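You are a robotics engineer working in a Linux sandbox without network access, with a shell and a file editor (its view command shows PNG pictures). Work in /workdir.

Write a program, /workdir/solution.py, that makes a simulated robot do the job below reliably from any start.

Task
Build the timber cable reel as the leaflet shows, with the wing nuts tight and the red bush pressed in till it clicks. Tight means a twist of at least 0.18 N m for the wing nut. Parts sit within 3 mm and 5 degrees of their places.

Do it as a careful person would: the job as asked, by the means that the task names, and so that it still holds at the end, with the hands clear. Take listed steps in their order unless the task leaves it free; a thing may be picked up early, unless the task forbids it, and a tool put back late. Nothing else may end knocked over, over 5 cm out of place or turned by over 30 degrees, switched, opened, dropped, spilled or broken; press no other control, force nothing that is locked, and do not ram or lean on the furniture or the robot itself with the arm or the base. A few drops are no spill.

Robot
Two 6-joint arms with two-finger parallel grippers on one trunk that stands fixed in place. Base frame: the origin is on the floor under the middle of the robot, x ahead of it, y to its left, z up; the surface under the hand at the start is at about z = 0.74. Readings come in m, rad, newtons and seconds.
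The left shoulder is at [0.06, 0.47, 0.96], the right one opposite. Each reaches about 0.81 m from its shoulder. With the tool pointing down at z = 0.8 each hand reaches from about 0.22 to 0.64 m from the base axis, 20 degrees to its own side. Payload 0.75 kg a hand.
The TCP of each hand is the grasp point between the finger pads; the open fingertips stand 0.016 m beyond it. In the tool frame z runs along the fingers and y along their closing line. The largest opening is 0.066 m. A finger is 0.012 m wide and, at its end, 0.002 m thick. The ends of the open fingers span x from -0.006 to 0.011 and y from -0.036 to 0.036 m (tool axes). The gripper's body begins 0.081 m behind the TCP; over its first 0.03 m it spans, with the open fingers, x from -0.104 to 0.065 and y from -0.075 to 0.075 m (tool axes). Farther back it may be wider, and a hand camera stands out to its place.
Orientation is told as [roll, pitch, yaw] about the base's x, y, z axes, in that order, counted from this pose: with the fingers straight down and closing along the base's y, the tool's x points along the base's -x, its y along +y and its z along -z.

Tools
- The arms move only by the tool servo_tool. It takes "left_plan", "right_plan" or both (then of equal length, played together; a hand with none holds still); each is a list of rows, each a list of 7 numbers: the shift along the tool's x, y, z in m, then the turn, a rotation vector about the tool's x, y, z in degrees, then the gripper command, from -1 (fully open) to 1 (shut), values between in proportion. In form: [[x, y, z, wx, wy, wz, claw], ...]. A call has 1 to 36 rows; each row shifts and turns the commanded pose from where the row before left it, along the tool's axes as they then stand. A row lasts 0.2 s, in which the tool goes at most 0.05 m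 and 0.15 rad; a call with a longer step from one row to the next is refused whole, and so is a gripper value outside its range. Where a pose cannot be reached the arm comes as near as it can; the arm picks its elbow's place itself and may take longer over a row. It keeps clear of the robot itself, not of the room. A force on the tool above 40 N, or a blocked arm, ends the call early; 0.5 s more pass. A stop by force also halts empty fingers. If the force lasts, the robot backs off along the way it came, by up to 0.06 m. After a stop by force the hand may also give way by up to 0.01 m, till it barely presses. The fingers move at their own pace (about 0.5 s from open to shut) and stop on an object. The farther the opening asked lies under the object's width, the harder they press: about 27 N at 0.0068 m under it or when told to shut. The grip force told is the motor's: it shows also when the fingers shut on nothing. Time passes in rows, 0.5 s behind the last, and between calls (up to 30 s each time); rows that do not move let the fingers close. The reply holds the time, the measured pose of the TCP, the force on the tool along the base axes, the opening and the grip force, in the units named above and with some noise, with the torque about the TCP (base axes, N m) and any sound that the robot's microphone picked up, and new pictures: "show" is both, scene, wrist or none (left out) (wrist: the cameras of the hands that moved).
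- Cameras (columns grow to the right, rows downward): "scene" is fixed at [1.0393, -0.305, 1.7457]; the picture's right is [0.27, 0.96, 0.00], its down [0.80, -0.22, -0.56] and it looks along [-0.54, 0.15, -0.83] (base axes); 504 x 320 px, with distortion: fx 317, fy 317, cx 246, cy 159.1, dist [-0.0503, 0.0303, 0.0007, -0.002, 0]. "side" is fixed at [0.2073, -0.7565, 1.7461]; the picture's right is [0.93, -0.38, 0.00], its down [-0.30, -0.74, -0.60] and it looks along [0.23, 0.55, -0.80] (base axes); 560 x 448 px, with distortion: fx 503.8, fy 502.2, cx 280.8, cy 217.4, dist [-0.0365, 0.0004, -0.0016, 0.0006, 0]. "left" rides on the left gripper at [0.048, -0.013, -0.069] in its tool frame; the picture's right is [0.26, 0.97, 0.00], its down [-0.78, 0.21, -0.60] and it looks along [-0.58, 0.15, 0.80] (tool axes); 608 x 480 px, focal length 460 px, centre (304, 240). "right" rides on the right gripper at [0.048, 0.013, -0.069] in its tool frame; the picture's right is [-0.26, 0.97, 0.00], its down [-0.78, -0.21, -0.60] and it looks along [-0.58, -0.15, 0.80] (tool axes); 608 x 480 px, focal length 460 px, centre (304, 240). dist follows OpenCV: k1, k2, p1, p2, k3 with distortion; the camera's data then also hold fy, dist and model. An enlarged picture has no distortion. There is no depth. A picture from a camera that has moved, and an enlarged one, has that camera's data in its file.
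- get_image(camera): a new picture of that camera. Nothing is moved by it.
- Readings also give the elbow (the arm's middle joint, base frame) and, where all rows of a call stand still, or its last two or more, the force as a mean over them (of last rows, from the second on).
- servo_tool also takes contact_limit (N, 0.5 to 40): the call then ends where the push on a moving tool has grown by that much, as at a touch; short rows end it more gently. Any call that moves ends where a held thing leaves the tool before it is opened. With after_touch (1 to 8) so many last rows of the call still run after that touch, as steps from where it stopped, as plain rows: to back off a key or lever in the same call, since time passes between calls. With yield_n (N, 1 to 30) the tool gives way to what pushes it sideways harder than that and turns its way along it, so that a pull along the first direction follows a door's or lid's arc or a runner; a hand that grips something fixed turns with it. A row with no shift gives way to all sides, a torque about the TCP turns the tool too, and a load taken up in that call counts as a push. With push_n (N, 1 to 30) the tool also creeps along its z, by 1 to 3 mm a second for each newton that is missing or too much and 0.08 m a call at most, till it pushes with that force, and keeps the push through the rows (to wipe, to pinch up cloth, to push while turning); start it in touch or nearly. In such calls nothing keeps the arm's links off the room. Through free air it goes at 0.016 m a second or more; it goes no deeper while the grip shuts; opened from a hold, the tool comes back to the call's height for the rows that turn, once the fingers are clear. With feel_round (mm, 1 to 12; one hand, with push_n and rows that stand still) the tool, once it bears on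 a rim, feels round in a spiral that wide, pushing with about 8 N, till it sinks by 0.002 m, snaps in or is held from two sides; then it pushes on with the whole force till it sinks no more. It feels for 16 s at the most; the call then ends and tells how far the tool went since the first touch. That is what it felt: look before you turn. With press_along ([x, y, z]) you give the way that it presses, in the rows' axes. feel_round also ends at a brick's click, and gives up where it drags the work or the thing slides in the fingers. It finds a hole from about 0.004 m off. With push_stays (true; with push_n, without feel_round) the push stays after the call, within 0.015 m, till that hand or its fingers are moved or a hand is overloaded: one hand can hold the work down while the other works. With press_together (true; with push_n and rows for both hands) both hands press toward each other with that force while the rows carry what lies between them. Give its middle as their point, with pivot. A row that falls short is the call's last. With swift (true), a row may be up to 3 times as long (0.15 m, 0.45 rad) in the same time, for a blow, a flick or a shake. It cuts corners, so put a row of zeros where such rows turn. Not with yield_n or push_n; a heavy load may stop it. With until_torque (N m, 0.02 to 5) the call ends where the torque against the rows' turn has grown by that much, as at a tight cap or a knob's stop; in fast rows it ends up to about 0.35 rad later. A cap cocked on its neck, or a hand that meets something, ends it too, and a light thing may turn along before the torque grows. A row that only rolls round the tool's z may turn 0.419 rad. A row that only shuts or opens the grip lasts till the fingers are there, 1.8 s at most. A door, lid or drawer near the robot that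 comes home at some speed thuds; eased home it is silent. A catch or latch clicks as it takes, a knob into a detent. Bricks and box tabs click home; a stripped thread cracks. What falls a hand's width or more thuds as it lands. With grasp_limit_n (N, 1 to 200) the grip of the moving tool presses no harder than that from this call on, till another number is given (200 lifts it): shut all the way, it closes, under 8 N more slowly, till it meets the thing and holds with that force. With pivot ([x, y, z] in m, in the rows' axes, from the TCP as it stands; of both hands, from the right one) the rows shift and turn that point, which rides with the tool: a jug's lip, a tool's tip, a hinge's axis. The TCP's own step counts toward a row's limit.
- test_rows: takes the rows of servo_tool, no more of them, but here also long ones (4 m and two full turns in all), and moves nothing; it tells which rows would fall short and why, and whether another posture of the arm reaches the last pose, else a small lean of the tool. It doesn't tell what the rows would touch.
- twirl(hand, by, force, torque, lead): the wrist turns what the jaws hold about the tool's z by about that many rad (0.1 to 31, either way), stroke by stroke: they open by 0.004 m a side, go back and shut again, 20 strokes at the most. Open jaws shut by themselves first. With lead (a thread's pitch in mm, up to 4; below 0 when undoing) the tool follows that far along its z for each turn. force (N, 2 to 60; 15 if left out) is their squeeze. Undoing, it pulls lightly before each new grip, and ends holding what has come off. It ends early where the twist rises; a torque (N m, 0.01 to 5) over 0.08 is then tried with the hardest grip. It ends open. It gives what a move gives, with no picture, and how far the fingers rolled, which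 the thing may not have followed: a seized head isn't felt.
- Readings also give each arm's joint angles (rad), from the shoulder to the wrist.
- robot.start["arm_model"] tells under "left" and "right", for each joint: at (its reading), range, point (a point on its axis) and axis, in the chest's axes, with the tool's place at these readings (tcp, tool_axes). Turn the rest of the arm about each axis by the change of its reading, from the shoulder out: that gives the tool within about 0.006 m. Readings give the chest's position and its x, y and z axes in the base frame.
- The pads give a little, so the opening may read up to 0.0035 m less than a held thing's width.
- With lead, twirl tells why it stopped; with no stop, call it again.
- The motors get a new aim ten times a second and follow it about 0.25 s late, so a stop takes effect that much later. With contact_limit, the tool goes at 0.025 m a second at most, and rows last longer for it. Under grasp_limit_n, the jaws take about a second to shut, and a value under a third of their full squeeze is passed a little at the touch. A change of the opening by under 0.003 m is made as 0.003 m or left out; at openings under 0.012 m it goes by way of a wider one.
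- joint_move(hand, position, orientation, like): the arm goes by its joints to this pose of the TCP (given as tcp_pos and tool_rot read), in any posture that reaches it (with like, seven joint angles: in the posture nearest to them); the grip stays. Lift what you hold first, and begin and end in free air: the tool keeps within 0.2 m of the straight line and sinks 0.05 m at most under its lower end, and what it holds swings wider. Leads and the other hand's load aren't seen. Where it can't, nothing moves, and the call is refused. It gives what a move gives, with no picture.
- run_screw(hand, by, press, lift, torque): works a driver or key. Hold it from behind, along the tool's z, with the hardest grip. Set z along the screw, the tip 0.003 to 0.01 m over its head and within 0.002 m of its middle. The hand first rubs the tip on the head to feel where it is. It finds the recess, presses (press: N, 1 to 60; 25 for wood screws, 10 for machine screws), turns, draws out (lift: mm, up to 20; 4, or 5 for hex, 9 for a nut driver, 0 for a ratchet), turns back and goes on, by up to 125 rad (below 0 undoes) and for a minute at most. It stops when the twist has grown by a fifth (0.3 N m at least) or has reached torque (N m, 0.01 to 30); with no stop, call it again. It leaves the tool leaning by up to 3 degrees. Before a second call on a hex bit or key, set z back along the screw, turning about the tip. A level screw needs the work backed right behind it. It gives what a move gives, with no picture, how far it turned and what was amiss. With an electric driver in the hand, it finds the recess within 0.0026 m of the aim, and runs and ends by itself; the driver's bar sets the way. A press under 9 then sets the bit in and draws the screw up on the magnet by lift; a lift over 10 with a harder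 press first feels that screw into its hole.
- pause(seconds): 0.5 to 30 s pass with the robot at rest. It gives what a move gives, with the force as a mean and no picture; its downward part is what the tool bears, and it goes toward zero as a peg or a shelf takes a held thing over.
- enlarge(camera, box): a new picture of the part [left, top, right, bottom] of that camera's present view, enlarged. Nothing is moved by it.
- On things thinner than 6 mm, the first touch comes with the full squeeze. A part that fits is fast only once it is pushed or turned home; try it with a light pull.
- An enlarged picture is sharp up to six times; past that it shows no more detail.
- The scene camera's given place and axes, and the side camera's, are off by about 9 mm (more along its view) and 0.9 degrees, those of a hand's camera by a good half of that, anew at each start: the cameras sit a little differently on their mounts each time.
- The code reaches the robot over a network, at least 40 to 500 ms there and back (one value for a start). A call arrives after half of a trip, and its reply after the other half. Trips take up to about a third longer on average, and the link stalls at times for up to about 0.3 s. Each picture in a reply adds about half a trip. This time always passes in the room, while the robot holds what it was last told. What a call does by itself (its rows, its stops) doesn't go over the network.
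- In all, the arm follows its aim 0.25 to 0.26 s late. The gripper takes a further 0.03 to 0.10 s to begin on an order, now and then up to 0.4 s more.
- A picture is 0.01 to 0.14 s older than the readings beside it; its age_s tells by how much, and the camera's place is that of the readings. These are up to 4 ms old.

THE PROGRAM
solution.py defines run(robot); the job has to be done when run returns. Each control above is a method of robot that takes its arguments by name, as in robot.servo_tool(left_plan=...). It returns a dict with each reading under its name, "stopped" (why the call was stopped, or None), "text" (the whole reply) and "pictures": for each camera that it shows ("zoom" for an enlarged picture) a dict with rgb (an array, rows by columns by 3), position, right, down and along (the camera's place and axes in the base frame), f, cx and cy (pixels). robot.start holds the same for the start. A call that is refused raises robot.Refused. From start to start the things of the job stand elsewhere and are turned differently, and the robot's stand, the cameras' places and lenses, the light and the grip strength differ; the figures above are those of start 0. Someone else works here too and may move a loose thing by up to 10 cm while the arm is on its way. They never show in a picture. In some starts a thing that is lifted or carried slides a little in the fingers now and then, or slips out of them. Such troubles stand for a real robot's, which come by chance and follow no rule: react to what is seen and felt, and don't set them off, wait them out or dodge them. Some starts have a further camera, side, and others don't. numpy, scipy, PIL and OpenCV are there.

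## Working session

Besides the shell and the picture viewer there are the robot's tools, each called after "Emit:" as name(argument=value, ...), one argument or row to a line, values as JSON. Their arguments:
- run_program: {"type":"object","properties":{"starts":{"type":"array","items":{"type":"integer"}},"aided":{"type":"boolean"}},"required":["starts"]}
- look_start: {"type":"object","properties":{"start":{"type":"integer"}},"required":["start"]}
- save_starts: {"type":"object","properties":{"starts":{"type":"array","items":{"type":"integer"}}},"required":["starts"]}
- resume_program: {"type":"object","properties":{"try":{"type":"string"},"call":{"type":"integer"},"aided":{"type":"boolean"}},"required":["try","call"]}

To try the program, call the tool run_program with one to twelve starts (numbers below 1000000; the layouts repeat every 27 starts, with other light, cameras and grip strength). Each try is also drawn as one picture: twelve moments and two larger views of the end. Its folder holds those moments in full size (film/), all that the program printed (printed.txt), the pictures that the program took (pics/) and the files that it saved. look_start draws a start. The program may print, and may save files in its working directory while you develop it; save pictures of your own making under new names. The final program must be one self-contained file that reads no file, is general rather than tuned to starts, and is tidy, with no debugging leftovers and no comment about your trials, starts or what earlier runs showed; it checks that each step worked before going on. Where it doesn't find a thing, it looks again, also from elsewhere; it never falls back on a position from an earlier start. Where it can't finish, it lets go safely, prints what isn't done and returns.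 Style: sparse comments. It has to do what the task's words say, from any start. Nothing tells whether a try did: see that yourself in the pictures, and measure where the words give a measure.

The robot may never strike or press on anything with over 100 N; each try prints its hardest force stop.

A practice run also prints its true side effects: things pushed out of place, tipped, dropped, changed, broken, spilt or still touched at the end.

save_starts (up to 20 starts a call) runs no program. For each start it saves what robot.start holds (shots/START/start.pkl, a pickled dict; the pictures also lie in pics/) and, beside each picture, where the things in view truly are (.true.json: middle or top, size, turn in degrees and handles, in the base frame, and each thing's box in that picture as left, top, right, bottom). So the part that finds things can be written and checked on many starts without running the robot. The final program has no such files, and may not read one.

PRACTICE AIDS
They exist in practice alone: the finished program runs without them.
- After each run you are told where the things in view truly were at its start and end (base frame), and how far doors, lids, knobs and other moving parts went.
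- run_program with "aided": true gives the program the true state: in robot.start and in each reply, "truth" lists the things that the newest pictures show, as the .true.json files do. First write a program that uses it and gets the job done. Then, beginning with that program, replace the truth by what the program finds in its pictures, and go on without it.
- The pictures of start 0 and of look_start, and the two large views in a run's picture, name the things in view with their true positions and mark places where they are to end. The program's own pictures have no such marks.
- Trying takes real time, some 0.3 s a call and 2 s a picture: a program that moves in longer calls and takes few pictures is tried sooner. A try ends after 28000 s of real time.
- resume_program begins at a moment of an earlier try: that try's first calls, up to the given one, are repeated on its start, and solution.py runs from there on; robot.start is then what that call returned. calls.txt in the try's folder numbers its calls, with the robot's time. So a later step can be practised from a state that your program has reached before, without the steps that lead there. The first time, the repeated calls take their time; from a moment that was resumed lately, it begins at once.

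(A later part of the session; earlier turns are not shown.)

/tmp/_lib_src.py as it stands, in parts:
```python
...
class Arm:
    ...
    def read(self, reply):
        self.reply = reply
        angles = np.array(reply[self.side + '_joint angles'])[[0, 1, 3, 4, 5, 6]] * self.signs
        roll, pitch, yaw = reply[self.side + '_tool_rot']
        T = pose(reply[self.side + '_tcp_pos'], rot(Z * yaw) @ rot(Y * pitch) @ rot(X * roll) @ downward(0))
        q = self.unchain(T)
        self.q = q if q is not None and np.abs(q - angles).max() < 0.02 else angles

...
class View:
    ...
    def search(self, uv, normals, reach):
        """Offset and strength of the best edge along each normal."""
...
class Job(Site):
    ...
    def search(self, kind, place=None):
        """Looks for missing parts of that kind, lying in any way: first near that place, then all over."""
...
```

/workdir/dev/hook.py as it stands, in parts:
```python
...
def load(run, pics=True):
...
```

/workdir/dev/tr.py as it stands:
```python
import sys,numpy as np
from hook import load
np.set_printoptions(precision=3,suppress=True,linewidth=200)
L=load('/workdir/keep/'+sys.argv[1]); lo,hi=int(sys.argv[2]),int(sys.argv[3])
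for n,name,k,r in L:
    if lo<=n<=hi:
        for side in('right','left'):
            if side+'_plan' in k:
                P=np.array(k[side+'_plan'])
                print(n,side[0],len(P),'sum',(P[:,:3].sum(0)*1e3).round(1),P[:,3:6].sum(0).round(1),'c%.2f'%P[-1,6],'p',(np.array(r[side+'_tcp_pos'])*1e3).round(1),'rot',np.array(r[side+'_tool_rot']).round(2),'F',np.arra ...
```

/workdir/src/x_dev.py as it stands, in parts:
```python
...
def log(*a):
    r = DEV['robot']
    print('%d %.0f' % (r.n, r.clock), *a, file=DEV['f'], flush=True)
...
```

```bash
cd /workdir/dev && cat > tube2.py <<'E'
import sys,glob,pickle,re,numpy as np
np.set_printoptions(precision=1,suppress=True,linewidth=200)
ds=sorted(glob.glob('/workdir/runs/02[3456]_start*'))+sorted(glob.glob('/workdir/keep/02[78]_start*'))
for d in ds:
    try:
        L=[]
        with open(d+'/log.pkl','rb') as f:
            while True:
                try: L.append(pickle.load(f))
                except EOFError: break
        txt=open(d+'/dbg.txt').read()
    except Exception as e: print(d,e); continue
    m=re.search(r'^(\d+) \d+   insert True (.*)$',txt,re.M)
    if not m: continue
    n0=int(m.group(1)); r=[x for x in L if x[0]==n0]
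    if not r: continue
    r=r[0][3]
    tl=[(n,t['tilt']) for n,_,k,q in L if n>n0 and q['pictures'] for t in q.get('truth',[]) if 'tube' in t['name']]
    big=[x for x in tl if x[1]>1]
    print(d[-12:],n0,np.array(r['right_contact_force']),m.group(2),len(tl),big[:2])
E
python3 tube2.py; grep -h HEARD ../keep/028*/dbg.txt | cut -d' ' -f3- | sort | uniq -c
```

```text
s/023_start1 116 [-1.3 -2.  19.6] [ 0.9  2.2  1.7  2.7 -2.5  2.2] 268 []
/023_start10 55 [ 4.9  5.2 15. ] [  1.9   1.6  -0.7   6.9 -11.1 -12.7] 107 []
/023_start12 98 [-2.4 -2.4 12.4] [ 0.1  0.7  0.2  3.5  1.  -2.5] 70 []
/023_start14 140 [ 0.5  1.5 17.5] [ 1.   0.4  0.6 -2.3 -4.6  4.7] 106 []
s/023_start2 61 [ 4.   1.8 13.9] [ 2.3  1.2  0.4  1.7 -5.8  0.2] 109 []
s/023_start5 69 [ 0.  -0.4 11. ] [-0.4  0.5  0.   3.1  2.2  3.6] 107 []
s/023_start9 79 [2.3 1.3 8.8] [-0.  -0.8 -0.5 -0.2 -0.9 -2.8] 66 []
/027_start57 93 [-1.7 -2.3  9.2] [ 0.9  0.9 -0.6  7.2 -2.2  8.6] 142 []
/027_start58 113 [-2.  -0.4 10.2] [ 0.8  0.1 -0.2  0.  -2.6 -2.2] 187 [(1021, 10), (1035, 11)]
/027_start60 68 [-2.9 -4.5 10.5] [ 0.3 -0.9 -0.2 -3.4 -0.3  1.8] 196 [(888, 4)]
/027_start61 54 [ 1.8  1.8 14.2] [ 0.4 -0.2 -0.3 -1.3  0.2 -2.2] 73 []
/027_start65 76 [-0.7 -1.2  9.9] [ 1.8  1.5  0.3  5.6 -5.7  1.3] 176 []
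/027_start67 60 [-3.4 -2.  13.4] [ 0.1  0.5  0.3  0.9 -4.1 -5.3] 165 []
/027_start69 59 [ 0.7  0.3 10.5] [ 1.2  0.3 -0.7  3.1 -3.8 -4.3] 155 []
/027_start70 72 [-0.2  0.1  9.4] [ 0.4  0.4 -0.5  0.5 -1.7 -4.1] 184 []
/027_start72 61 [-3.5 -2.8  8.6] [ 0.7 -0.   0.6 -4.3 -3.8  0.5] 149 []
/027_start74 62 [-0.4 -1.4 13. ] [ 1.3  0.7  1.3  0.7 -3.  -6.3] 195 []
/028_start81 84 [-2.  -0.9 12.6] [ 0.6  0.3 -0.4  1.  -2.3 -2.6] 1287 [(231, 26), (232, 26)]
/028_start82 52 [-1.1  0.6 14.2] [-0.4 -1.3  0.9 -0.   0.9 -4.9] 1224 [(258, 22), (260, 22)]
/028_start83 62 [-0.5 -0.7 14.9] [ 1.  -0.8  0.5 -0.7 -0.4  0.7] 146 []
/028_start86 67 [ 2.8  1.1 15.3] [ 1.2 -0.1  0.3 -2.3 -4.2  0.6] 136 []
/028_start89 86 [ 3.4  2.6 12. ] [ 3.2  2.3  0.4  3.8 -4.3  0.4] 1415 []
/028_start90 82 [-0.6  0.7 11.5] [-0.1  0.7  0.2  0.9  0.6  2.7] 775 []
/028_start91 97 [-2.  -1.5 10.5] [-0.1 -1.  -0.  -5.5 -2.1  3.1] 140 []
/028_start93 94 [4.7 2.2 9.7] [ 0.5  0.8 -0.1  0.2 -7.6  2.1] 244 [(367, 22), (374, 22)]
/028_start95 86 [-0.8 -1.5 11. ] [-1.   0.6  0.2  3.8  3.9  1.2] 207 []
/028_start98 62 [ 1.1 -0.6 10.8] [ 1.3 -0.4 -0.9 -0.7 -1.8 -2.4] 1307 []
      4   HEARD  snap
      1   HEARD  thud
```

```bash
cd /workdir/dev && cat > tt2.py <<'E'
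import sys
from hook import load
L=load('/workdir/keep/'+sys.argv[1]); lo,hi=int(sys.argv[2]),int(sys.argv[3]); names=sys.argv[4].split(',') if len(sys.argv)>4 else ['']
last={}
for n,name,k,r in L:
    if r.get('truth') and r['pictures']:
        cur=[(t['name'],tuple(t['centre']),t.get('tilt'),t.get('yaw')) for t in r['truth'] if any(x in t['name'] for x in names)]
        if lo<=n<=hi: print(n,[c for c in cur if c not in last])
        last=set(cur)
E
python3 tt2.py 028_start82 225 275;echo; python3 tt2.py 028_start93 325 380; echo; python3 tt2.py 028_start81 200 245
```

```text
232 [('stave', (0.246, -0.017, 0.821), 1, 0.0)]
242 [('stave', (0.244, -0.015, 0.79), 0, 0.0)]
249 [('stave', (0.385, -0.048, 0.82), 1, 73.0)]
258 [('lower flange', (0.36, -0.132, 0.803), 0, 6.0), ('spindle tube', (0.372, -0.117, 0.803), 22, 19.0), ('stave', (0.339, -0.201, 0.797), 0, -107.0), ('stave', (0.428, -0.154, 0.797), 0, -17.0), ('stave', (0.382, -0.063, 0.797), 0, 73.0)]
260 []
267 [('stave', (0.251, -0.018, 0.821), 2, -180.0)]

329 [('stave', (0.457, -0.275, 0.797), 0, -71.0)]
331 []
339 [('stave', (0.323, -0.041, 0.817), 1, -60.0)]
346 [('stave', (0.32, -0.041, 0.79), 0, -59.0)]
356 [('stave', (0.509, -0.243, 0.818), 2, -26.0)]
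367 [('lower flange', (0.434, -0.208, 0.803), 0, -4.0), ('spindle tube', (0.421, -0.193, 0.803), 22, -82.0), ('stave', (0.401, -0.272, 0.797), 0, -116.0), ('stave', (0.509, -0.246, 0.82), 2, -26.0), ('stave', (0.455, -0.277, 0.797), 0, -72.0)]
374 [('stave', (0.51, -0.246, 0.82), 3, -26.0)]

201 []
210 [('stave', (0.322, -0.003, 0.817), 1, -105.0)]
220 [('stave', (0.32, 0.001, 0.79), 0, -105.0)]
231 [('lower flange', (0.411, -0.213, 0.803), 0, 15.0), ('spindle tube', (0.402, -0.191, 0.802), 26, -29.0), ('stave', (0.4, -0.29, 0.798), 7, -98.0), ('stave', (0.458, -0.275, 0.798), 7, -53.0), ('stave', (0.333, -0.054, 0.748), 90, -178.0), ('stave', (0.482, -0.223, 0.797), 0, -8.0)]
232 []
234 []
236 []
238 []
```

```bash
cd /workdir && awk '$1>=215 && $1<=240' keep/028_start98/dbg.txt | cut -c1-170; python3 dev/tr.py 028_start98 218 231; echo; awk '$1>=334 && $1<=360' keep/028_start98/dbg.txt | cut -c1-170; python3 dev/tr.py 028_start98 337 351; python3 dev/tt2.py 028_start98 215 360 stave
```

```text
217 518   reel 0.91 134 [-0.6 -0.4  0.3 -6.3 -0.9  0.3]
217 518   see stave 0.94 68 [ 0.   1.1  2.1 -0.1 -1.2  6. ]
217 518   sits stave [-0.1  0.9  0.5 -0.1 -1.2  6. ]
217 518 === step 5 cpu 44 pics 64
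217 518 fetch stave inf
217 518 shift stave [('left', 2.23)]
217 518 pick left stave [580.9  55.9 746. ] tilt 30 q [-0.8  1.   0.7  0.4  1.1  2.2]
219 530   see stave 0.67 115 [-2.8  3.6 -6.1 14.6 20.7  5.8]
223 535   settle 3 [-2.   1.8 -6.5 -0.4 -0.2 -0.4] 6.5
226 539   settle 2 [ 0.8 -0.9  1.2 -7.2 -6.4  0.9] -1.2
227 541   grip 0.0 24.9 [-0.8  0.8 -1.2  7.2  6.4 -0.9]
227 541 TROUBLE Trouble('the fingers missed the stave')
229 544 === step 5 cpu 45 pics 65
229 544 fetch stave inf
229 544 shift stave [('left', 2.21)]
229 544 pick left stave [484.7 161.  746. ] tilt 30 q [-0.8  0.5  1.7  0.6  0.6  1.9]
230 547   see stave 0.97 127 [-0.4 -0.3  3.2 -0.2 -1.3 -0.7]
232 550   settle 1 [-0.7  0.5 -0.7  3.2  9.7 -3.4] 0.6
233 551   settle 0 [-0.4 -0.4  0.5  3.5  0.7 -4.4] -0.6
234 552   grip 15.2 32.9 [ 0.4  0.4 -0.6 -3.5 -0.7  4.4]
235 554 set left [396. -90. 740.] q [-1.2  1.   0.7  0.5  1.1  2.1]
236 558   held [0.68, 0.73] 165 [ 0.4  0.7 -0.6  9.9  0.8  4.7]
239 562   settle 2 [  0.2   0.6   2.1  -8.2 -10.   -3.6] -2.0
218 r 20 sum [  45.7 -412.4 -190. ] [  7.2  -8.3 -66. ] c-1.00 p [ 198.7 -624.7 1027.8] rot [-0.01 -0.01  0.  ] F [ 3. -4.  2.] w65.9 t523.7  
219 l 28 sum [-603.1  499.1   91.1] [-37.9  14.  177.2] c0.15 p [546.5  62.7 857.6] rot [-0.02  0.5  -3.13] F [-10.  11.   0.] w28.1 t530.2  
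220 l 3 sum [ 8.1  0.1 29.9] [-0.4 -0.2 -0.8] c0.15 p [568.7  63.3 836. ] rot [-0.01  0.49 -3.12] F [-13.  12.   1.] w28.1 t532.1  
221 l 1 sum [  9.1   0.9 -15.8] [-0.6  0.6 -1. ] c0.15 p [567.6  63.3 835.3] rot [-0.01  0.49 -3.11] F [ 15. -16.  -4.] w28.1 t533.2  
222 l 1 sum [ 5.5  1.2 -7.8] [-0.5  0.6 -0.3] c0.15 p [568.1  63.2 841.9] rot [-0.    0.49 -3.1 ] F [ 8. -9. -5.] w28.1 t534.3  
223 l 1 sum [ 4.5  2.4 -3.7] [-0.5  0.6  0.2] c0.15 p [571.   60.5 851.1] rot [ 0.   0.5 -3.1] F [ 3. -4. -3.] w28.1 t535.3  
224 l 3 sum [-17.3  -6.1  33.1] [ 1.4 -1.1  0.8] c0.15 p [573.8  61.1 835.7] rot [ 0.    0.51 -3.11] F [-0. -1.  4.] w28.1 t536.9  
225 l 1 sum [-0.9 -2.7 -0. ] [ 0.8 -0.3 -0.2] c0.15 p [572.2  65.2 829.9] rot [-0.01  0.5  -3.11] F [-8.  8.  0.] w28.1 t538.1  
226 l 1 sum [ 3.1  3.5 -4.3] [-0.8  0.   0. ] c0.15 p [573.1  63.3 834.7] rot [-0.    0.5  -3.11] F [-4.  3.  1.] w28.1 t539.3  
227 l 2 sum [0. 0. 0.] [0. 0. 0.] c1.00 p [573.1  63.  834.5] rot [-0.    0.5  -3.11] F [ 1. -2.  1.] w0.0 t540.9  
228 l 3 sum [ 4.   0.7 -6.4] [-0.3  0.4 -0. ] c0.64 p [573.3  63.8 835.5] rot [-0.    0.5  -3.11] F [-7.  7. -2.] w12.0 t542.4  
229 l 4 sum [  4.6  -0.2 -54.5] [-0.1  0.6 -0.3] c0.64 p [551.3  63.6 875.5] rot [-0.    0.5  -3.11] F [ 14. -13.  -3.] w12.0 t544.1  
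230 l 6 sum [ -77.5 -106.7  -45.4] [-0.7  1.1 -0.7] c0.15 p [456.6 165.5 882.3] rot [ 0.02  0.53 -3.09] F [ 7. -8. -3.] w27.9 t546.8  
231 l 3 sum [-5.   0.7 43.9] [ 0.6 -0.7  0.4] c0.15 p [473.  164.8 853.1] rot [ 0.01  0.52 -3.1 ] F [-5.  5.  2.] w27.9 t548.6  

334 768   dip 0.0 0.4
335 770   insert True [  1.6   0.5   0.8   5.8  -2.4 -10.7]
338 775   reel 0.99 109 [-0.1  0.1  0.9 -3.4 -2.5  3.2]
338 775   see stave 0.96 92 [-0.1  0.1 -3.  -3.9 -1.7 -6.7]
338 775   sits stave [ 0.1  0.3 -0.7 -3.9 -1.7 -6.7]
338 775 === step 8 cpu 50 pics 80
338 775 fetch stave inf
338 775 shift stave [('left', 2.93)]
338 775 pick left stave [578.2  59.  746. ] tilt 45 q [-0.8  0.9  1.   0.8  0.8  1.8]
340 788   see stave 0.42 134 [ -0.7   0.3   5.2 -10.7  -0.5  -1.7]
341 789   see stave 0.52 71 [ 12.8  15.1   5.2   8.2   2.  -11.3]
344 793   settle 2 [-0.4  0.2 -0.4  3.2 -0.8  2.1] 0.5
345 794   settle 0 [ 0.4 -0.7  0.5  1.  -4.9  0.9] -0.5
346 796   grip 0.0 25.2 [-0.4  0.7 -0.5 -1.   4.9 -0.9]
346 796 TROUBLE Trouble('the fingers missed the stave')
348 799 === step 8 cpu 51 pics 82
348 799 fetch stave inf
348 799 shift stave [('left', 3.36)]
348 799 pick left stave [593.4  73.8 746. ] tilt 30 q [-0.7  1.   0.7  0.4  1.1 -0.9]
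350 808   see stave 0.21 81 [ 10.8   6.    2.3   1.    0.2 104.5]
351 809   see stave 0.24 75 [  19.2   25.1    3.5    1.1    0.9 -109.9]
351 809 TROUBLE Lost('the stave was lost from sight')
337 r 5 sum [  1.6   4.1 -50.4] [-0.6  0.3  0.2] c0.27 p [ 403.1 -245.2  883.7] rot [ 0.02  0.26 -1.92] F [ 0.  0. -6.] w24.1 t773.0  
338 r 3 sum [0. 0. 0.] [0. 0. 0.] c-1.00 p [ 404.8 -245.2  886.6] rot [ 0.03  0.27 -1.92] F [ 4.  3. -2.] w65.9 t774.7  
339 r 19 sum [-149.2 -204.4 -192.5] [   7.5   -5.8 -111.5] c-1.00 p [ 199.9 -623.5 1026.8] rot [-0.  0.  0.] F [ 5. -4.  1.] w65.9 t780.3  
340 l 31 sum [-617.8  496.3   48.7] [-58.2  19.8 171. ] c0.15 p [539.1  67.1 856.8] rot [-0.    0.77 -3.11] F [ 1. -1.  4.] w28.1 t787.5  
341 l 1 sum [0. 0. 0.] [0. 0. 0.] c0.15 p [539.   67.2 856.3] rot [-0.    0.77 -3.11] F [0. 0. 3.] w28.1 t788.9  
342 l 4 sum [ 16.2 -13.8  44.3] [-0.6 -0.2  0.2] c0.15 p [578.2  82.9 832.5] rot [-0.01  0.76 -3.12] F [-8.  8.  3.] w28.1 t790.9  
343 l 1 sum [ 19.5   5.9 -15.4] [-1.9  1.7 -1.1] c0.15 p [579.4  79.1 835. ] rot [ 0.01  0.77 -3.12] F [ 4. -5. -5.] w28.1 t792.0  
344 l 1 sum [ 6.4 -0.5 -6.2] [ 0.1  0.2 -0.4] c0.15 p [580.6  78.1 845. ] rot [ 0.02  0.78 -3.11] F [ 4. -4. -6.] w28.1 t793.1  
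345 l 2 sum [-15.8  -3.6  23.5] [ 1.2 -1.1  0.8] c0.15 p [586.8  79.  837. ] rot [ 0.02  0.77 -3.11] F [-9.  8.  3.] w28.1 t794.4  
346 l 2 sum [0. 0. 0.] [0. 0. 0.] c1.00 p [587.4  77.8 837.4] rot [ 0.02  0.77 -3.11] F [-9.  9.  3.] w0.0 t795.9  
347 l 3 sum [ 7.4  3.4 -6.6] [-0.8  0.5 -0.3] c0.64 p [588.3  77.7 838.2] rot [ 0.02  0.78 -3.1 ] F [-0.  2. -1.] w12.0 t797.4  
348 l 4 sum [  7.1   0.8 -51.8] [-0.1  0.8 -0.5] c0.64 p [558.8  77.9 871.4] rot [ 0.03  0.78 -3.1 ] F [  8. -10.  -4.] w12.0 t799.1  
349 l 30 sum [10.6  5.2 12.4] [  11.1   -1.1 -179.2] c0.15 p [572.7  76.5 888.5] rot [-0.02 -0.51  0.04] F [ 2. -2.  3.] w27.9 t806.5  
350 l 2 sum [-5.9 -0.  -8. ] [ 0.9 -1.3 -0.4] c0.15 p [573.1  77.4 883.2] rot [-0.02 -0.52  0.03] F [ 12. -10.  -0.] w27.9 t807.8  
351 l 1 sum [0. 0. 0.] [0. 0. 0.] c0.15 p [573.1  77.5 883.3] rot [-0.02 -0.52  0.03] F [ 10. -11.  -0.] w27.9 t809.2  
217 [('stave', (0.452, -0.321, 0.797), 0, -110.0), ('stave', (0.508, -0.319, 0.797), 0, -65.0), ('stave', (0.544, -0.222, 0.797), 0, 25.0), ('stave', (0.546, -0.278, 0.797), 0, -20.0)]
219 [('stave', (0.579, 0.034, 0.792), 34, -90.0)]
230 []
236 [('stave', (0.4, -0.088, 0.818), 1, -105.0)]
246 [('stave', (0.397, -0.089, 0.79), 0, -105.0)]
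256 [('stave', (0.51, -0.172, 0.82), 1, 70.0)]
265 [('stave', (0.543, -0.222, 0.797), 0, 25.0), ('stave', (0.502, -0.185, 0.797), 0, 71.0), ('stave', (0.546, -0.279, 0.797), 0, -20.0)]
267 []
276 [('stave', (0.396, -0.092, 0.814), 0, 165.0)]
285 [('stave', (0.399, -0.092, 0.79), 0, 165.0)]
292 [('stave', (0.445, -0.174, 0.824), 1, 114.0)]
299 [('stave', (0.504, -0.186, 0.797), 0, 70.0), ('stave', (0.447, -0.189, 0.797), 0, 115.0)]
301 []
311 [('stave', (0.399, -0.086, 0.817), 1, -105.0)]
319 [('stave', (0.398, -0.09, 0.79), 0, -105.0)]
329 [('stave', (0.399, -0.222, 0.823), 2, 160.0)]
338 [('stave', (0.507, -0.319, 0.797), 0, -65.0), ('stave', (0.503, -0.186, 0.797), 0, 70.0), ('stave', (0.449, -0.188, 0.797), 0, 114.0), ('stave', (0.41, -0.229, 0.797), 0, 160.0)]
340 []
341 []
350 []
351 []
352 []
353 []
354 []
355 []
357 []
358 []
360 []
```

```bash
cd /workdir && python3 dev/tt2.py 028_start98 60 219 stave | grep -v '\[\]' | cut -c1-250; awk '$1>=175 && $1<=200' keep/028_start98/dbg.txt | cut -c1-170;  python3 dev/tr.py 028_start98 178 192
```

```text
76 [('stave', (0.36, -0.737, 0.806), 2, 150.0)]
84 [('stave', (0.357, -0.741, 0.79), 0, 151.0)]
93 [('stave', (0.45, -0.338, 0.813), 0, -111.0)]
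101 [('stave', (0.454, -0.321, 0.797), 0, -111.0)]
111 [('stave', (0.401, -0.089, 0.819), 1, -105.0)]
120 [('stave', (0.399, -0.092, 0.79), 0, -105.0)]
129 [('stave', (0.518, -0.331, 0.817), 2, -66.0)]
139 [('stave', (0.511, -0.319, 0.797), 0, -66.0)]
148 [('stave', (0.356, -0.741, 0.809), 1, 150.0)]
155 [('stave', (0.359, -0.745, 0.79), 0, 151.0)]
165 [('stave', (0.56, -0.284, 0.811), 0, -21.0)]
177 [('stave', (0.453, -0.32, 0.797), 0, -110.0), ('stave', (0.509, -0.319, 0.797), 0, -65.0), ('stave', (0.547, -0.278, 0.797), 0, -20.0)]
189 [('stave', (0.399, -0.088, 0.814), 1, 165.0)]
199 [('stave', (0.398, -0.091, 0.79), 0, 165.0)]
207 [('stave', (0.557, -0.215, 0.816), 1, 25.0)]
217 [('stave', (0.452, -0.321, 0.797), 0, -110.0), ('stave', (0.508, -0.319, 0.797), 0, -65.0), ('stave', (0.544, -0.222, 0.797), 0, 25.0), ('stave', (0.546, -0.278, 0.797), 0, -20.0)]
219 [('stave', (0.579, 0.034, 0.792), 34, -90.0)]
177 431   reel 0.93 129 [-1.   0.7  0.1 -2.4  0.8  9.9]
177 431   see stave 0.86 90 [-0.1 -0.9  2.1 -1.  -1.7 -6. ]
177 431   sits stave [ 0.  -0.8  0.5 -1.  -1.7 -6. ]
177 431 === step 4 cpu 42 pics 59
177 431 fetch stave inf
177 431 shift stave [('right', 4.48), ('left', 2.33)]
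177 431 pick left stave [484.3 108.9 746. ] tilt 30 q [-0.8  0.6  1.5  0.6  0.7  1.9]
179 444   see stave 0.92 58 [-0.6  0.2  3.9  0.8  3.8  9.3]
183 449   settle 3 [-0.5 -0.4 -1.6  3.4  2.7 -0.2] 1.5
185 451   settle 1 [-0.3  0.3 -1.4  6.8  1.8  6.9] 1.4
186 453   grip 15.2 32.8 [ 0.3 -0.2  1.4 -6.8 -1.8 -6.9]
187 454 set left [396. -90. 740.] q [-0.9  1.   0.7 -0.5  1.1 -2.1]
189 465   held [0.73, 0.75] 164 [-0.3  0.3 -1.3 14.2  1.6  6.1]
192 469   settle 2 [-0.4  0.2  4.5 -6.4 -1.7 -0.7] -4.5
195 472   touch 7.0 [ 0.5 -1.9  0.  -7.4  3.9  3. ]
197 475 === step 4 cpu 43 pics 61
197 475 fetch stave 0.58
197 475 pick right stave [396.4 -92.2 740. ] tilt 15 q [ 0.9  0.9  1.  -0.1  1.5 -0.4]
199 487   see stave 0.91 81 [-0.3  0.2  0.6 -1.6 -2.8 -1.7]
178 r 19 sum [581.9 -48.8 -58.1] [ -9.7 -13.9  68.9] c-1.00 p [ 200.8 -623.5 1026.9] rot [-0.01 -0.    0.01] F [ 4. -4.  2.] w65.9 t437.0  
179 l 28 sum [-554.9  359.6   81.5] [-39.5  11.5 177.1] c0.15 p [454.  113.8 867.3] rot [-0.02  0.51 -3.13] F [-6.  7.  0.] w28.1 t443.6  
180 l 3 sum [ 2.5  0.1 35.9] [-0.2 -0.2 -1.5] c0.15 p [473.3 115.6 836.5] rot [-0.01  0.51 -3.11] F [-6.  6.  3.] w28.1 t445.4  
181 l 1 sum [  9.4   4.  -13.9] [-1.6  0.9 -0.7] c0.15 p [473.4 113.1 837.7] rot [ 0.   0.5 -3.1] F [ 0. -2. -4.] w28.1 t446.5  
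182 l 1 sum [ 4.6 -1.  -8.3] [ 0.1  0.2 -0.4] c0.15 p [475.6 111.9 849.4] rot [ 0.02  0.52 -3.1 ] F [ 8. -8. -4.] w28.1 t447.7  
183 l 1 sum [-1.6 -0.7 -0. ] [ 0.2 -0.5 -0.1] c0.15 p [474.6 113.  849.2] rot [ 0.02  0.52 -3.1 ] F [ 8. -8. -4.] w28.1 t448.8  
184 l 2 sum [-7.3 -1.3 22.1] [ 0.8 -0.6  0.4] c0.15 p [477.6 114.3 839. ] rot [ 0.02  0.51 -3.09] F [-6.  7.  2.] w28.1 t450.1  
185 l 1 sum [ 1.7  2.2 -0. ] [-0.6  0.5  0.5] c0.15 p [479.4 112.4 840.4] rot [ 0.02  0.52 -3.1 ] F [-3.  3.  3.] w28.1 t451.2  
186 l 2 sum [0. 0. 0.] [0. 0. 0.] c1.00 p [480.1 112.  840.6] rot [ 0.02  0.52 -3.1 ] F [-6.  6.  1.] w15.2 t452.6  
187 l 4 sum [ 25.7   4.1 -40.3] [-1.1  0.9 -0.7] c1.00 p [479.8 111.6 870.1] rot [ 0.02  0.52 -3.1 ] F [ 2. -1. -6.] w15.0 t454.4  
188 l 30 sum [-79.7 -38.9  12.2] [  19.1  -11.2 -196.6] c1.00 p [424.8 -37.5 885.2] rot [-0.39  0.06  0.22] F [-6.  8. -0.] w15.0 t461.3  
189 l 13 sum [ 24.7 -12.8  45.8] [ -2.3  10.5 -66.3] c1.00 p [401.3 -81.2 857.8] rot [0.03 0.53 1.35] F [-1.  2.  2.] w15.0 t464.8  
190 l 2 sum [-12.1  -4.1  18.5] [-0.5  0.1 -0.5] c1.00 p [401.2 -82.  834.2] rot [0.05 0.52 1.36] F [-6. 10.  3.] w15.0 t466.4  
191 l 1 sum [  9.5   0.2 -14.4] [0.5 0.6 0.7] c1.00 p [400.3 -81.3 834.3] rot [0.06 0.52 1.36] F [-2.  2. -3.] w15.0 t467.5  
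192 l 1 sum [ 4.6 -1.9 -5.3] [0.7 0.6 0.2] c1.00 p [401.9 -82.3 836.4] rot [0.04 0.52 1.36] F [ 7. -8. -5.] w15.0 t468.8  
```

```bash
cd /workdir/dev && python3 - <<'E'
from hook import load
L=load('/workdir/keep/028_start98')
for n,name,k,r in L:
    if n<222 and r['pictures']:
        for t in r.get('truth',[]):
            if t['name']=='stave' and abs(t['centre'][0]-.58)<.01 and .02<t['centre'][1]<.07: print(n,t['centre'],t['tilt'],end='; ')
E
cd ..; echo; grep -n "pick\|set " keep/028_start98/dbg.txt | head -20 | cut -c1-150; awk '$1>=139 && $1<=150' keep/028_start98/dbg.txt | cut -c1-170;  python3 dev/tr.py 028_start98 139 150
```

```text
0 [0.58, 0.059, 0.796] 0; 3 [0.58, 0.059, 0.796] 0; 4 [0.58, 0.059, 0.796] 0; 5 [0.58, 0.059, 0.796] 0; 6 [0.58, 0.059, 0.796] 0; 7 [0.58, 0.059, 0.796] 0; 8 [0.58, 0.059, 0.796] 0; 9 [0.58, 0.059, 0.796] 0; 10 [0.58, 0.059, 0.796] 0; 11 [0.58, 0.059, 0.796] 0; 12 [0.58, 0.059, 0.796] 0; 13 [0.58, 0.059, 0.796] 0; 14 [0.58, 0.059, 0.796] 0; 15 [0.58, 0.059, 0.796] 0; 16 [0.58, 0.059, 0.796] 0; 17 [0.58, 0.059, 0.796] 0; 18 [0.58, 0.059, 0.796] 0; 19 [0.58, 0.059, 0.796] 0; 20 [0.58, 0.059, 0.796] 0; 21 [0.58, 0.059, 0.796] 0; 23 [0.58, 0.059, 0.796] 0; 24 [0.58, 0.059, 0.796] 0; 25 [0.58, 0.059, 0.796] 0; 26 [0.58, 0.059, 0.796] 0; 27 [0.58, 0.059, 0.796] 0; 28 [0.58, 0.059, 0.796] 0; 29 [0.58, 0.059, 0.796] 0; 30 [0.58, 0.059, 0.796] 0; 31 [0.58, 0.059, 0.796] 0; 32 [0.58, 0.059, 0.796] 0; 33 [0.58, 0.059, 0.796] 0; 34 [0.58, 0.059, 0.796] 0; 35 [0.58, 0.059, 0.796] 0; 36 [0.58, 0.059, 0.796] 0; 37 [0.58, 0.059, 0.796] 0; 38 [0.58, 0.059, 0.796] 0; 40 [0.58, 0.059, 0.796] 0; 48 [0.58, 0.059, 0.796] 0; 49 [0.58, 0.059, 0.796] 0; 58 [0.58, 0.059, 0.796] 0; 65 [0.58, 0.059, 0.796] 0; 66 [0.58, 0.059, 0.796] 0; 76 [0.58, 0.059, 0.796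] 0; 84 [0.58, 0.059, 0.796] 0; 93 [0.58, 0.059, 0.796] 0; 101 [0.58, 0.059, 0.796] 0; 103 [0.58, 0.059, 0.796] 0; 111 [0.58, 0.059, 0.796] 0; 120 [0.58, 0.059, 0.796] 0; 129 [0.58, 0.059, 0.796] 0; 139 [0.58, 0.059, 0.796] 0; 140 [0.58, 0.059, 0.796] 0; 148 [0.58, 0.059, 0.796] 0; 155 [0.58, 0.059, 0.796] 0; 165 [0.58, 0.059, 0.796] 0; 177 [0.58, 0.059, 0.796] 0; 179 [0.58, 0.059, 0.796] 0; 189 [0.58, 0.059, 0.796] 0; 199 [0.58, 0.059, 0.796] 0; 207 [0.58, 0.059, 0.796] 0; 217 [0.58, 0.059, 0.796] 0; 219 [0.579, 0.034, 0.792] 34; 
52:48 178 pick right tube [ 537.4 -418.   740. ] tilt 0 q [ 0.1  0.6  1.4 -0.   1.1  0.1]
68:65 207 pick right stave [485.8   2.6 746. ] tilt 30 q [ 1.   0.9  0.9 -0.5  1.  -2. ]
73:75 227 set right [ 354. -742.  740.] q [-0.5  0.4  1.9 -0.7  0.9 -1.1]
79:83 243 pick right stave [ 353.3 -741.5  740. ] tilt 15 q [-0.9  0.4  1.8  0.3  1.   1.1]
95:101 277 pick left stave [485.   56.1 746. ] tilt 30 q [-0.9  0.8  1.2  0.5  0.9  1.9]
100:110 299 set left [396. -92. 740.] q [-1.2  1.   0.7  0.5  1.1  2.1]
106:117 312 pick right stave [397.2 -92.7 740. ] tilt 15 q [ 0.9  0.6  1.4 -0.3  1.   1.4]
122:139 354 pick right stave [583.3   1.6 746. ] tilt 60 q [ 1.   1.1  0.8 -1.2  0.9 -1.6]
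127:147 373 set right [ 354. -742.  740.] q [-0.3  0.6  1.9 -1.1  1.3 -0.6]
133:154 388 pick right stave [ 356.2 -744.6  740. ] tilt 15 q [-0.9  0.4  1.8  0.3  1.   1.1]
149:177 431 pick left stave [484.3 108.9 746. ] tilt 30 q [-0.8  0.6  1.5  0.6  0.7  1.9]
154:187 454 set left [396. -90. 740.] q [-0.9  1.   0.7 -0.5  1.1 -2.1]
160:197 475 pick right stave [396.4 -92.2 740. ] tilt 15 q [ 0.9  0.9  1.  -0.1  1.5 -0.4]
176:217 518 pick left stave [580.9  55.9 746. ] tilt 30 q [-0.8  1.   0.7  0.4  1.1  2.2]
185:229 544 pick left stave [484.7 161.  746. ] tilt 30 q [-0.8  0.5  1.7  0.6  0.6  1.9]
190:235 554 set left [396. -90. 740.] q [-1.2  1.   0.7  0.5  1.1  2.1]
196:244 569 pick right stave [395.8 -90.7 740. ] tilt 15 q [0.8 0.8 1.1 0.2 1.3 1. ]
212:265 614 pick left stave [580.4 108.6 746. ] tilt 30 q [-0.7  0.9  1.1  0.4  0.9  2.2]
217:274 637 set left [396. -92. 740.] q [-0.9  1.1  0.7 -0.5  1.1 -2.1]
223:283 658 pick right stave [397.4 -94.  740. ] tilt 15 q [ 0.9  0.9  1.  -0.1  1.5 -0.4]
139 354   reel 0.91 100 [ 0.1 -0.   0.4 -2.  -0.4 -6.9]
139 354   see stave 0.84 93 [-0.3 -0.3  1.8 -3.4  4.5 -0.1]
139 354   sits stave [ 0.8  0.1  0.5 -3.4  4.5 -0.1]
139 354 === step 3 cpu 40 pics 54
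139 354 fetch stave inf
139 354 shift stave [('right', 3.15), ('left', 4.65)]
139 354 pick right stave [583.3   1.6 746. ] tilt 60 q [ 1.   1.1  0.8 -1.2  0.9 -1.6]
140 363   see stave 0.94 121 [ -5.3   2.2  -0.6  -6.1  -0.9 -10.8]
143 367   settle 2 [-0.1 -0.2  1.2 -3.  -6.7 -9.7] -1.1
145 370   settle 1 [ 0.2  1.1  0.6  0.3 -0.4  1.9] -0.6
146 371   grip 15.2 33.1 [-0.2 -1.1 -0.6 -0.3  0.4 -1.9]
147 373 set right [ 354. -742.  740.] q [-0.3  0.6  1.9 -1.1  1.3 -0.6]
148 380   held [0.81, 0.81] 185 [ 0.1  0.5  0.6  8.  -3.4  3.1]
150 382   settle 1 [-0.4  0.4  0.2  1.5 -4.6  2.8] -0.2
139 r 3 sum [0. 0. 0.] [-0.  0. -0.] c-1.00 p [ 500.1 -323.6  887.7] rot [-0.03 -0.26  0.44] F [ 4.  1. -4.] w65.9 t354.5  
140 r 31 sum [-350.9 -120.5   -7.9] [  42.5   16.9 -156.3] c0.15 p [532.5   9.6 856.4] rot [ 0.02  1.07 -3.08] F [1. 2. 3.] w27.9 t362.8  
141 r 3 sum [-1.4 -0.6 30.4] [-1.2 -0.1  0.6] c0.15 p [556.8  11.6 833.9] rot [ 0.06  1.06 -3.06] F [ -9. -14.   3.] w27.9 t364.8  
142 r 1 sum [17.6 -3.6 -9.4] [1.5 0.6 1.5] c0.15 p [556.3  13.4 835.2] rot [ 0.02  1.06 -3.09] F [12. 17. -7.] w27.9 t366.0  
143 r 1 sum [ 7.7 -0.9 -4.5] [0.5 0.2 0.3] c0.15 p [555.8  14.7 843. ] rot [ 0.    1.06 -3.1 ] F [11. 18. -6.] w27.9 t367.2  
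144 r 2 sum [-20.2   5.6  19.5] [-1.6 -0.8 -1.2] c0.15 p [563.2  13.1 836.3] rot [ 0.02  1.06 -3.1 ] F [-10. -14.   5.] w27.9 t368.5  
145 r 1 sum [ 4.1 -1.1 -0.7] [0.2 0.6 0. ] c0.15 p [564.3  13.4 838.7] rot [ 0.01  1.07 -3.11] F [-4. -6.  2.] w27.9 t369.6  
146 r 2 sum [0. 0. 0.] [0. 0. 0.] c1.00 p [564.6  13.6 838.9] rot [ 0.01  1.07 -3.11] F [ -9. -13.   4.] w15.2 t371.1  
147 r 4 sum [ 45.2  -0.3 -22.9] [0.2 0.9 1.3] c1.00 p [564.9  13.6 870.1] rot [ 0.01  1.08 -3.11] F [12. 18. -6.] w15.2 t372.8  
148 r 29 sum [232.1 693.3 454. ] [-103.2   -0.8   58.6] c1.00 p [ 364.6 -732.   851.6] rot [-0.02  1.03  1.06] F [ 3. -0.  2.] w15.2 t379.6  
149 r 2 sum [-14.2  -3.9   8. ] [ 0.1  1.8 -0.3] c1.00 p [ 364.1 -732.2  833. ] rot [0.01 1.06 1.09] F [-8.  2.  3.] w15.2 t381.2  
150 r 1 sum [ 2.5 -3.7 -1.9] [0.1 0.2 0.7] c1.00 p [ 368.  -734.   836.1] rot [-0.01  1.06  1.08] F [-8.  1.  3.] w15.2 t382.3  
```

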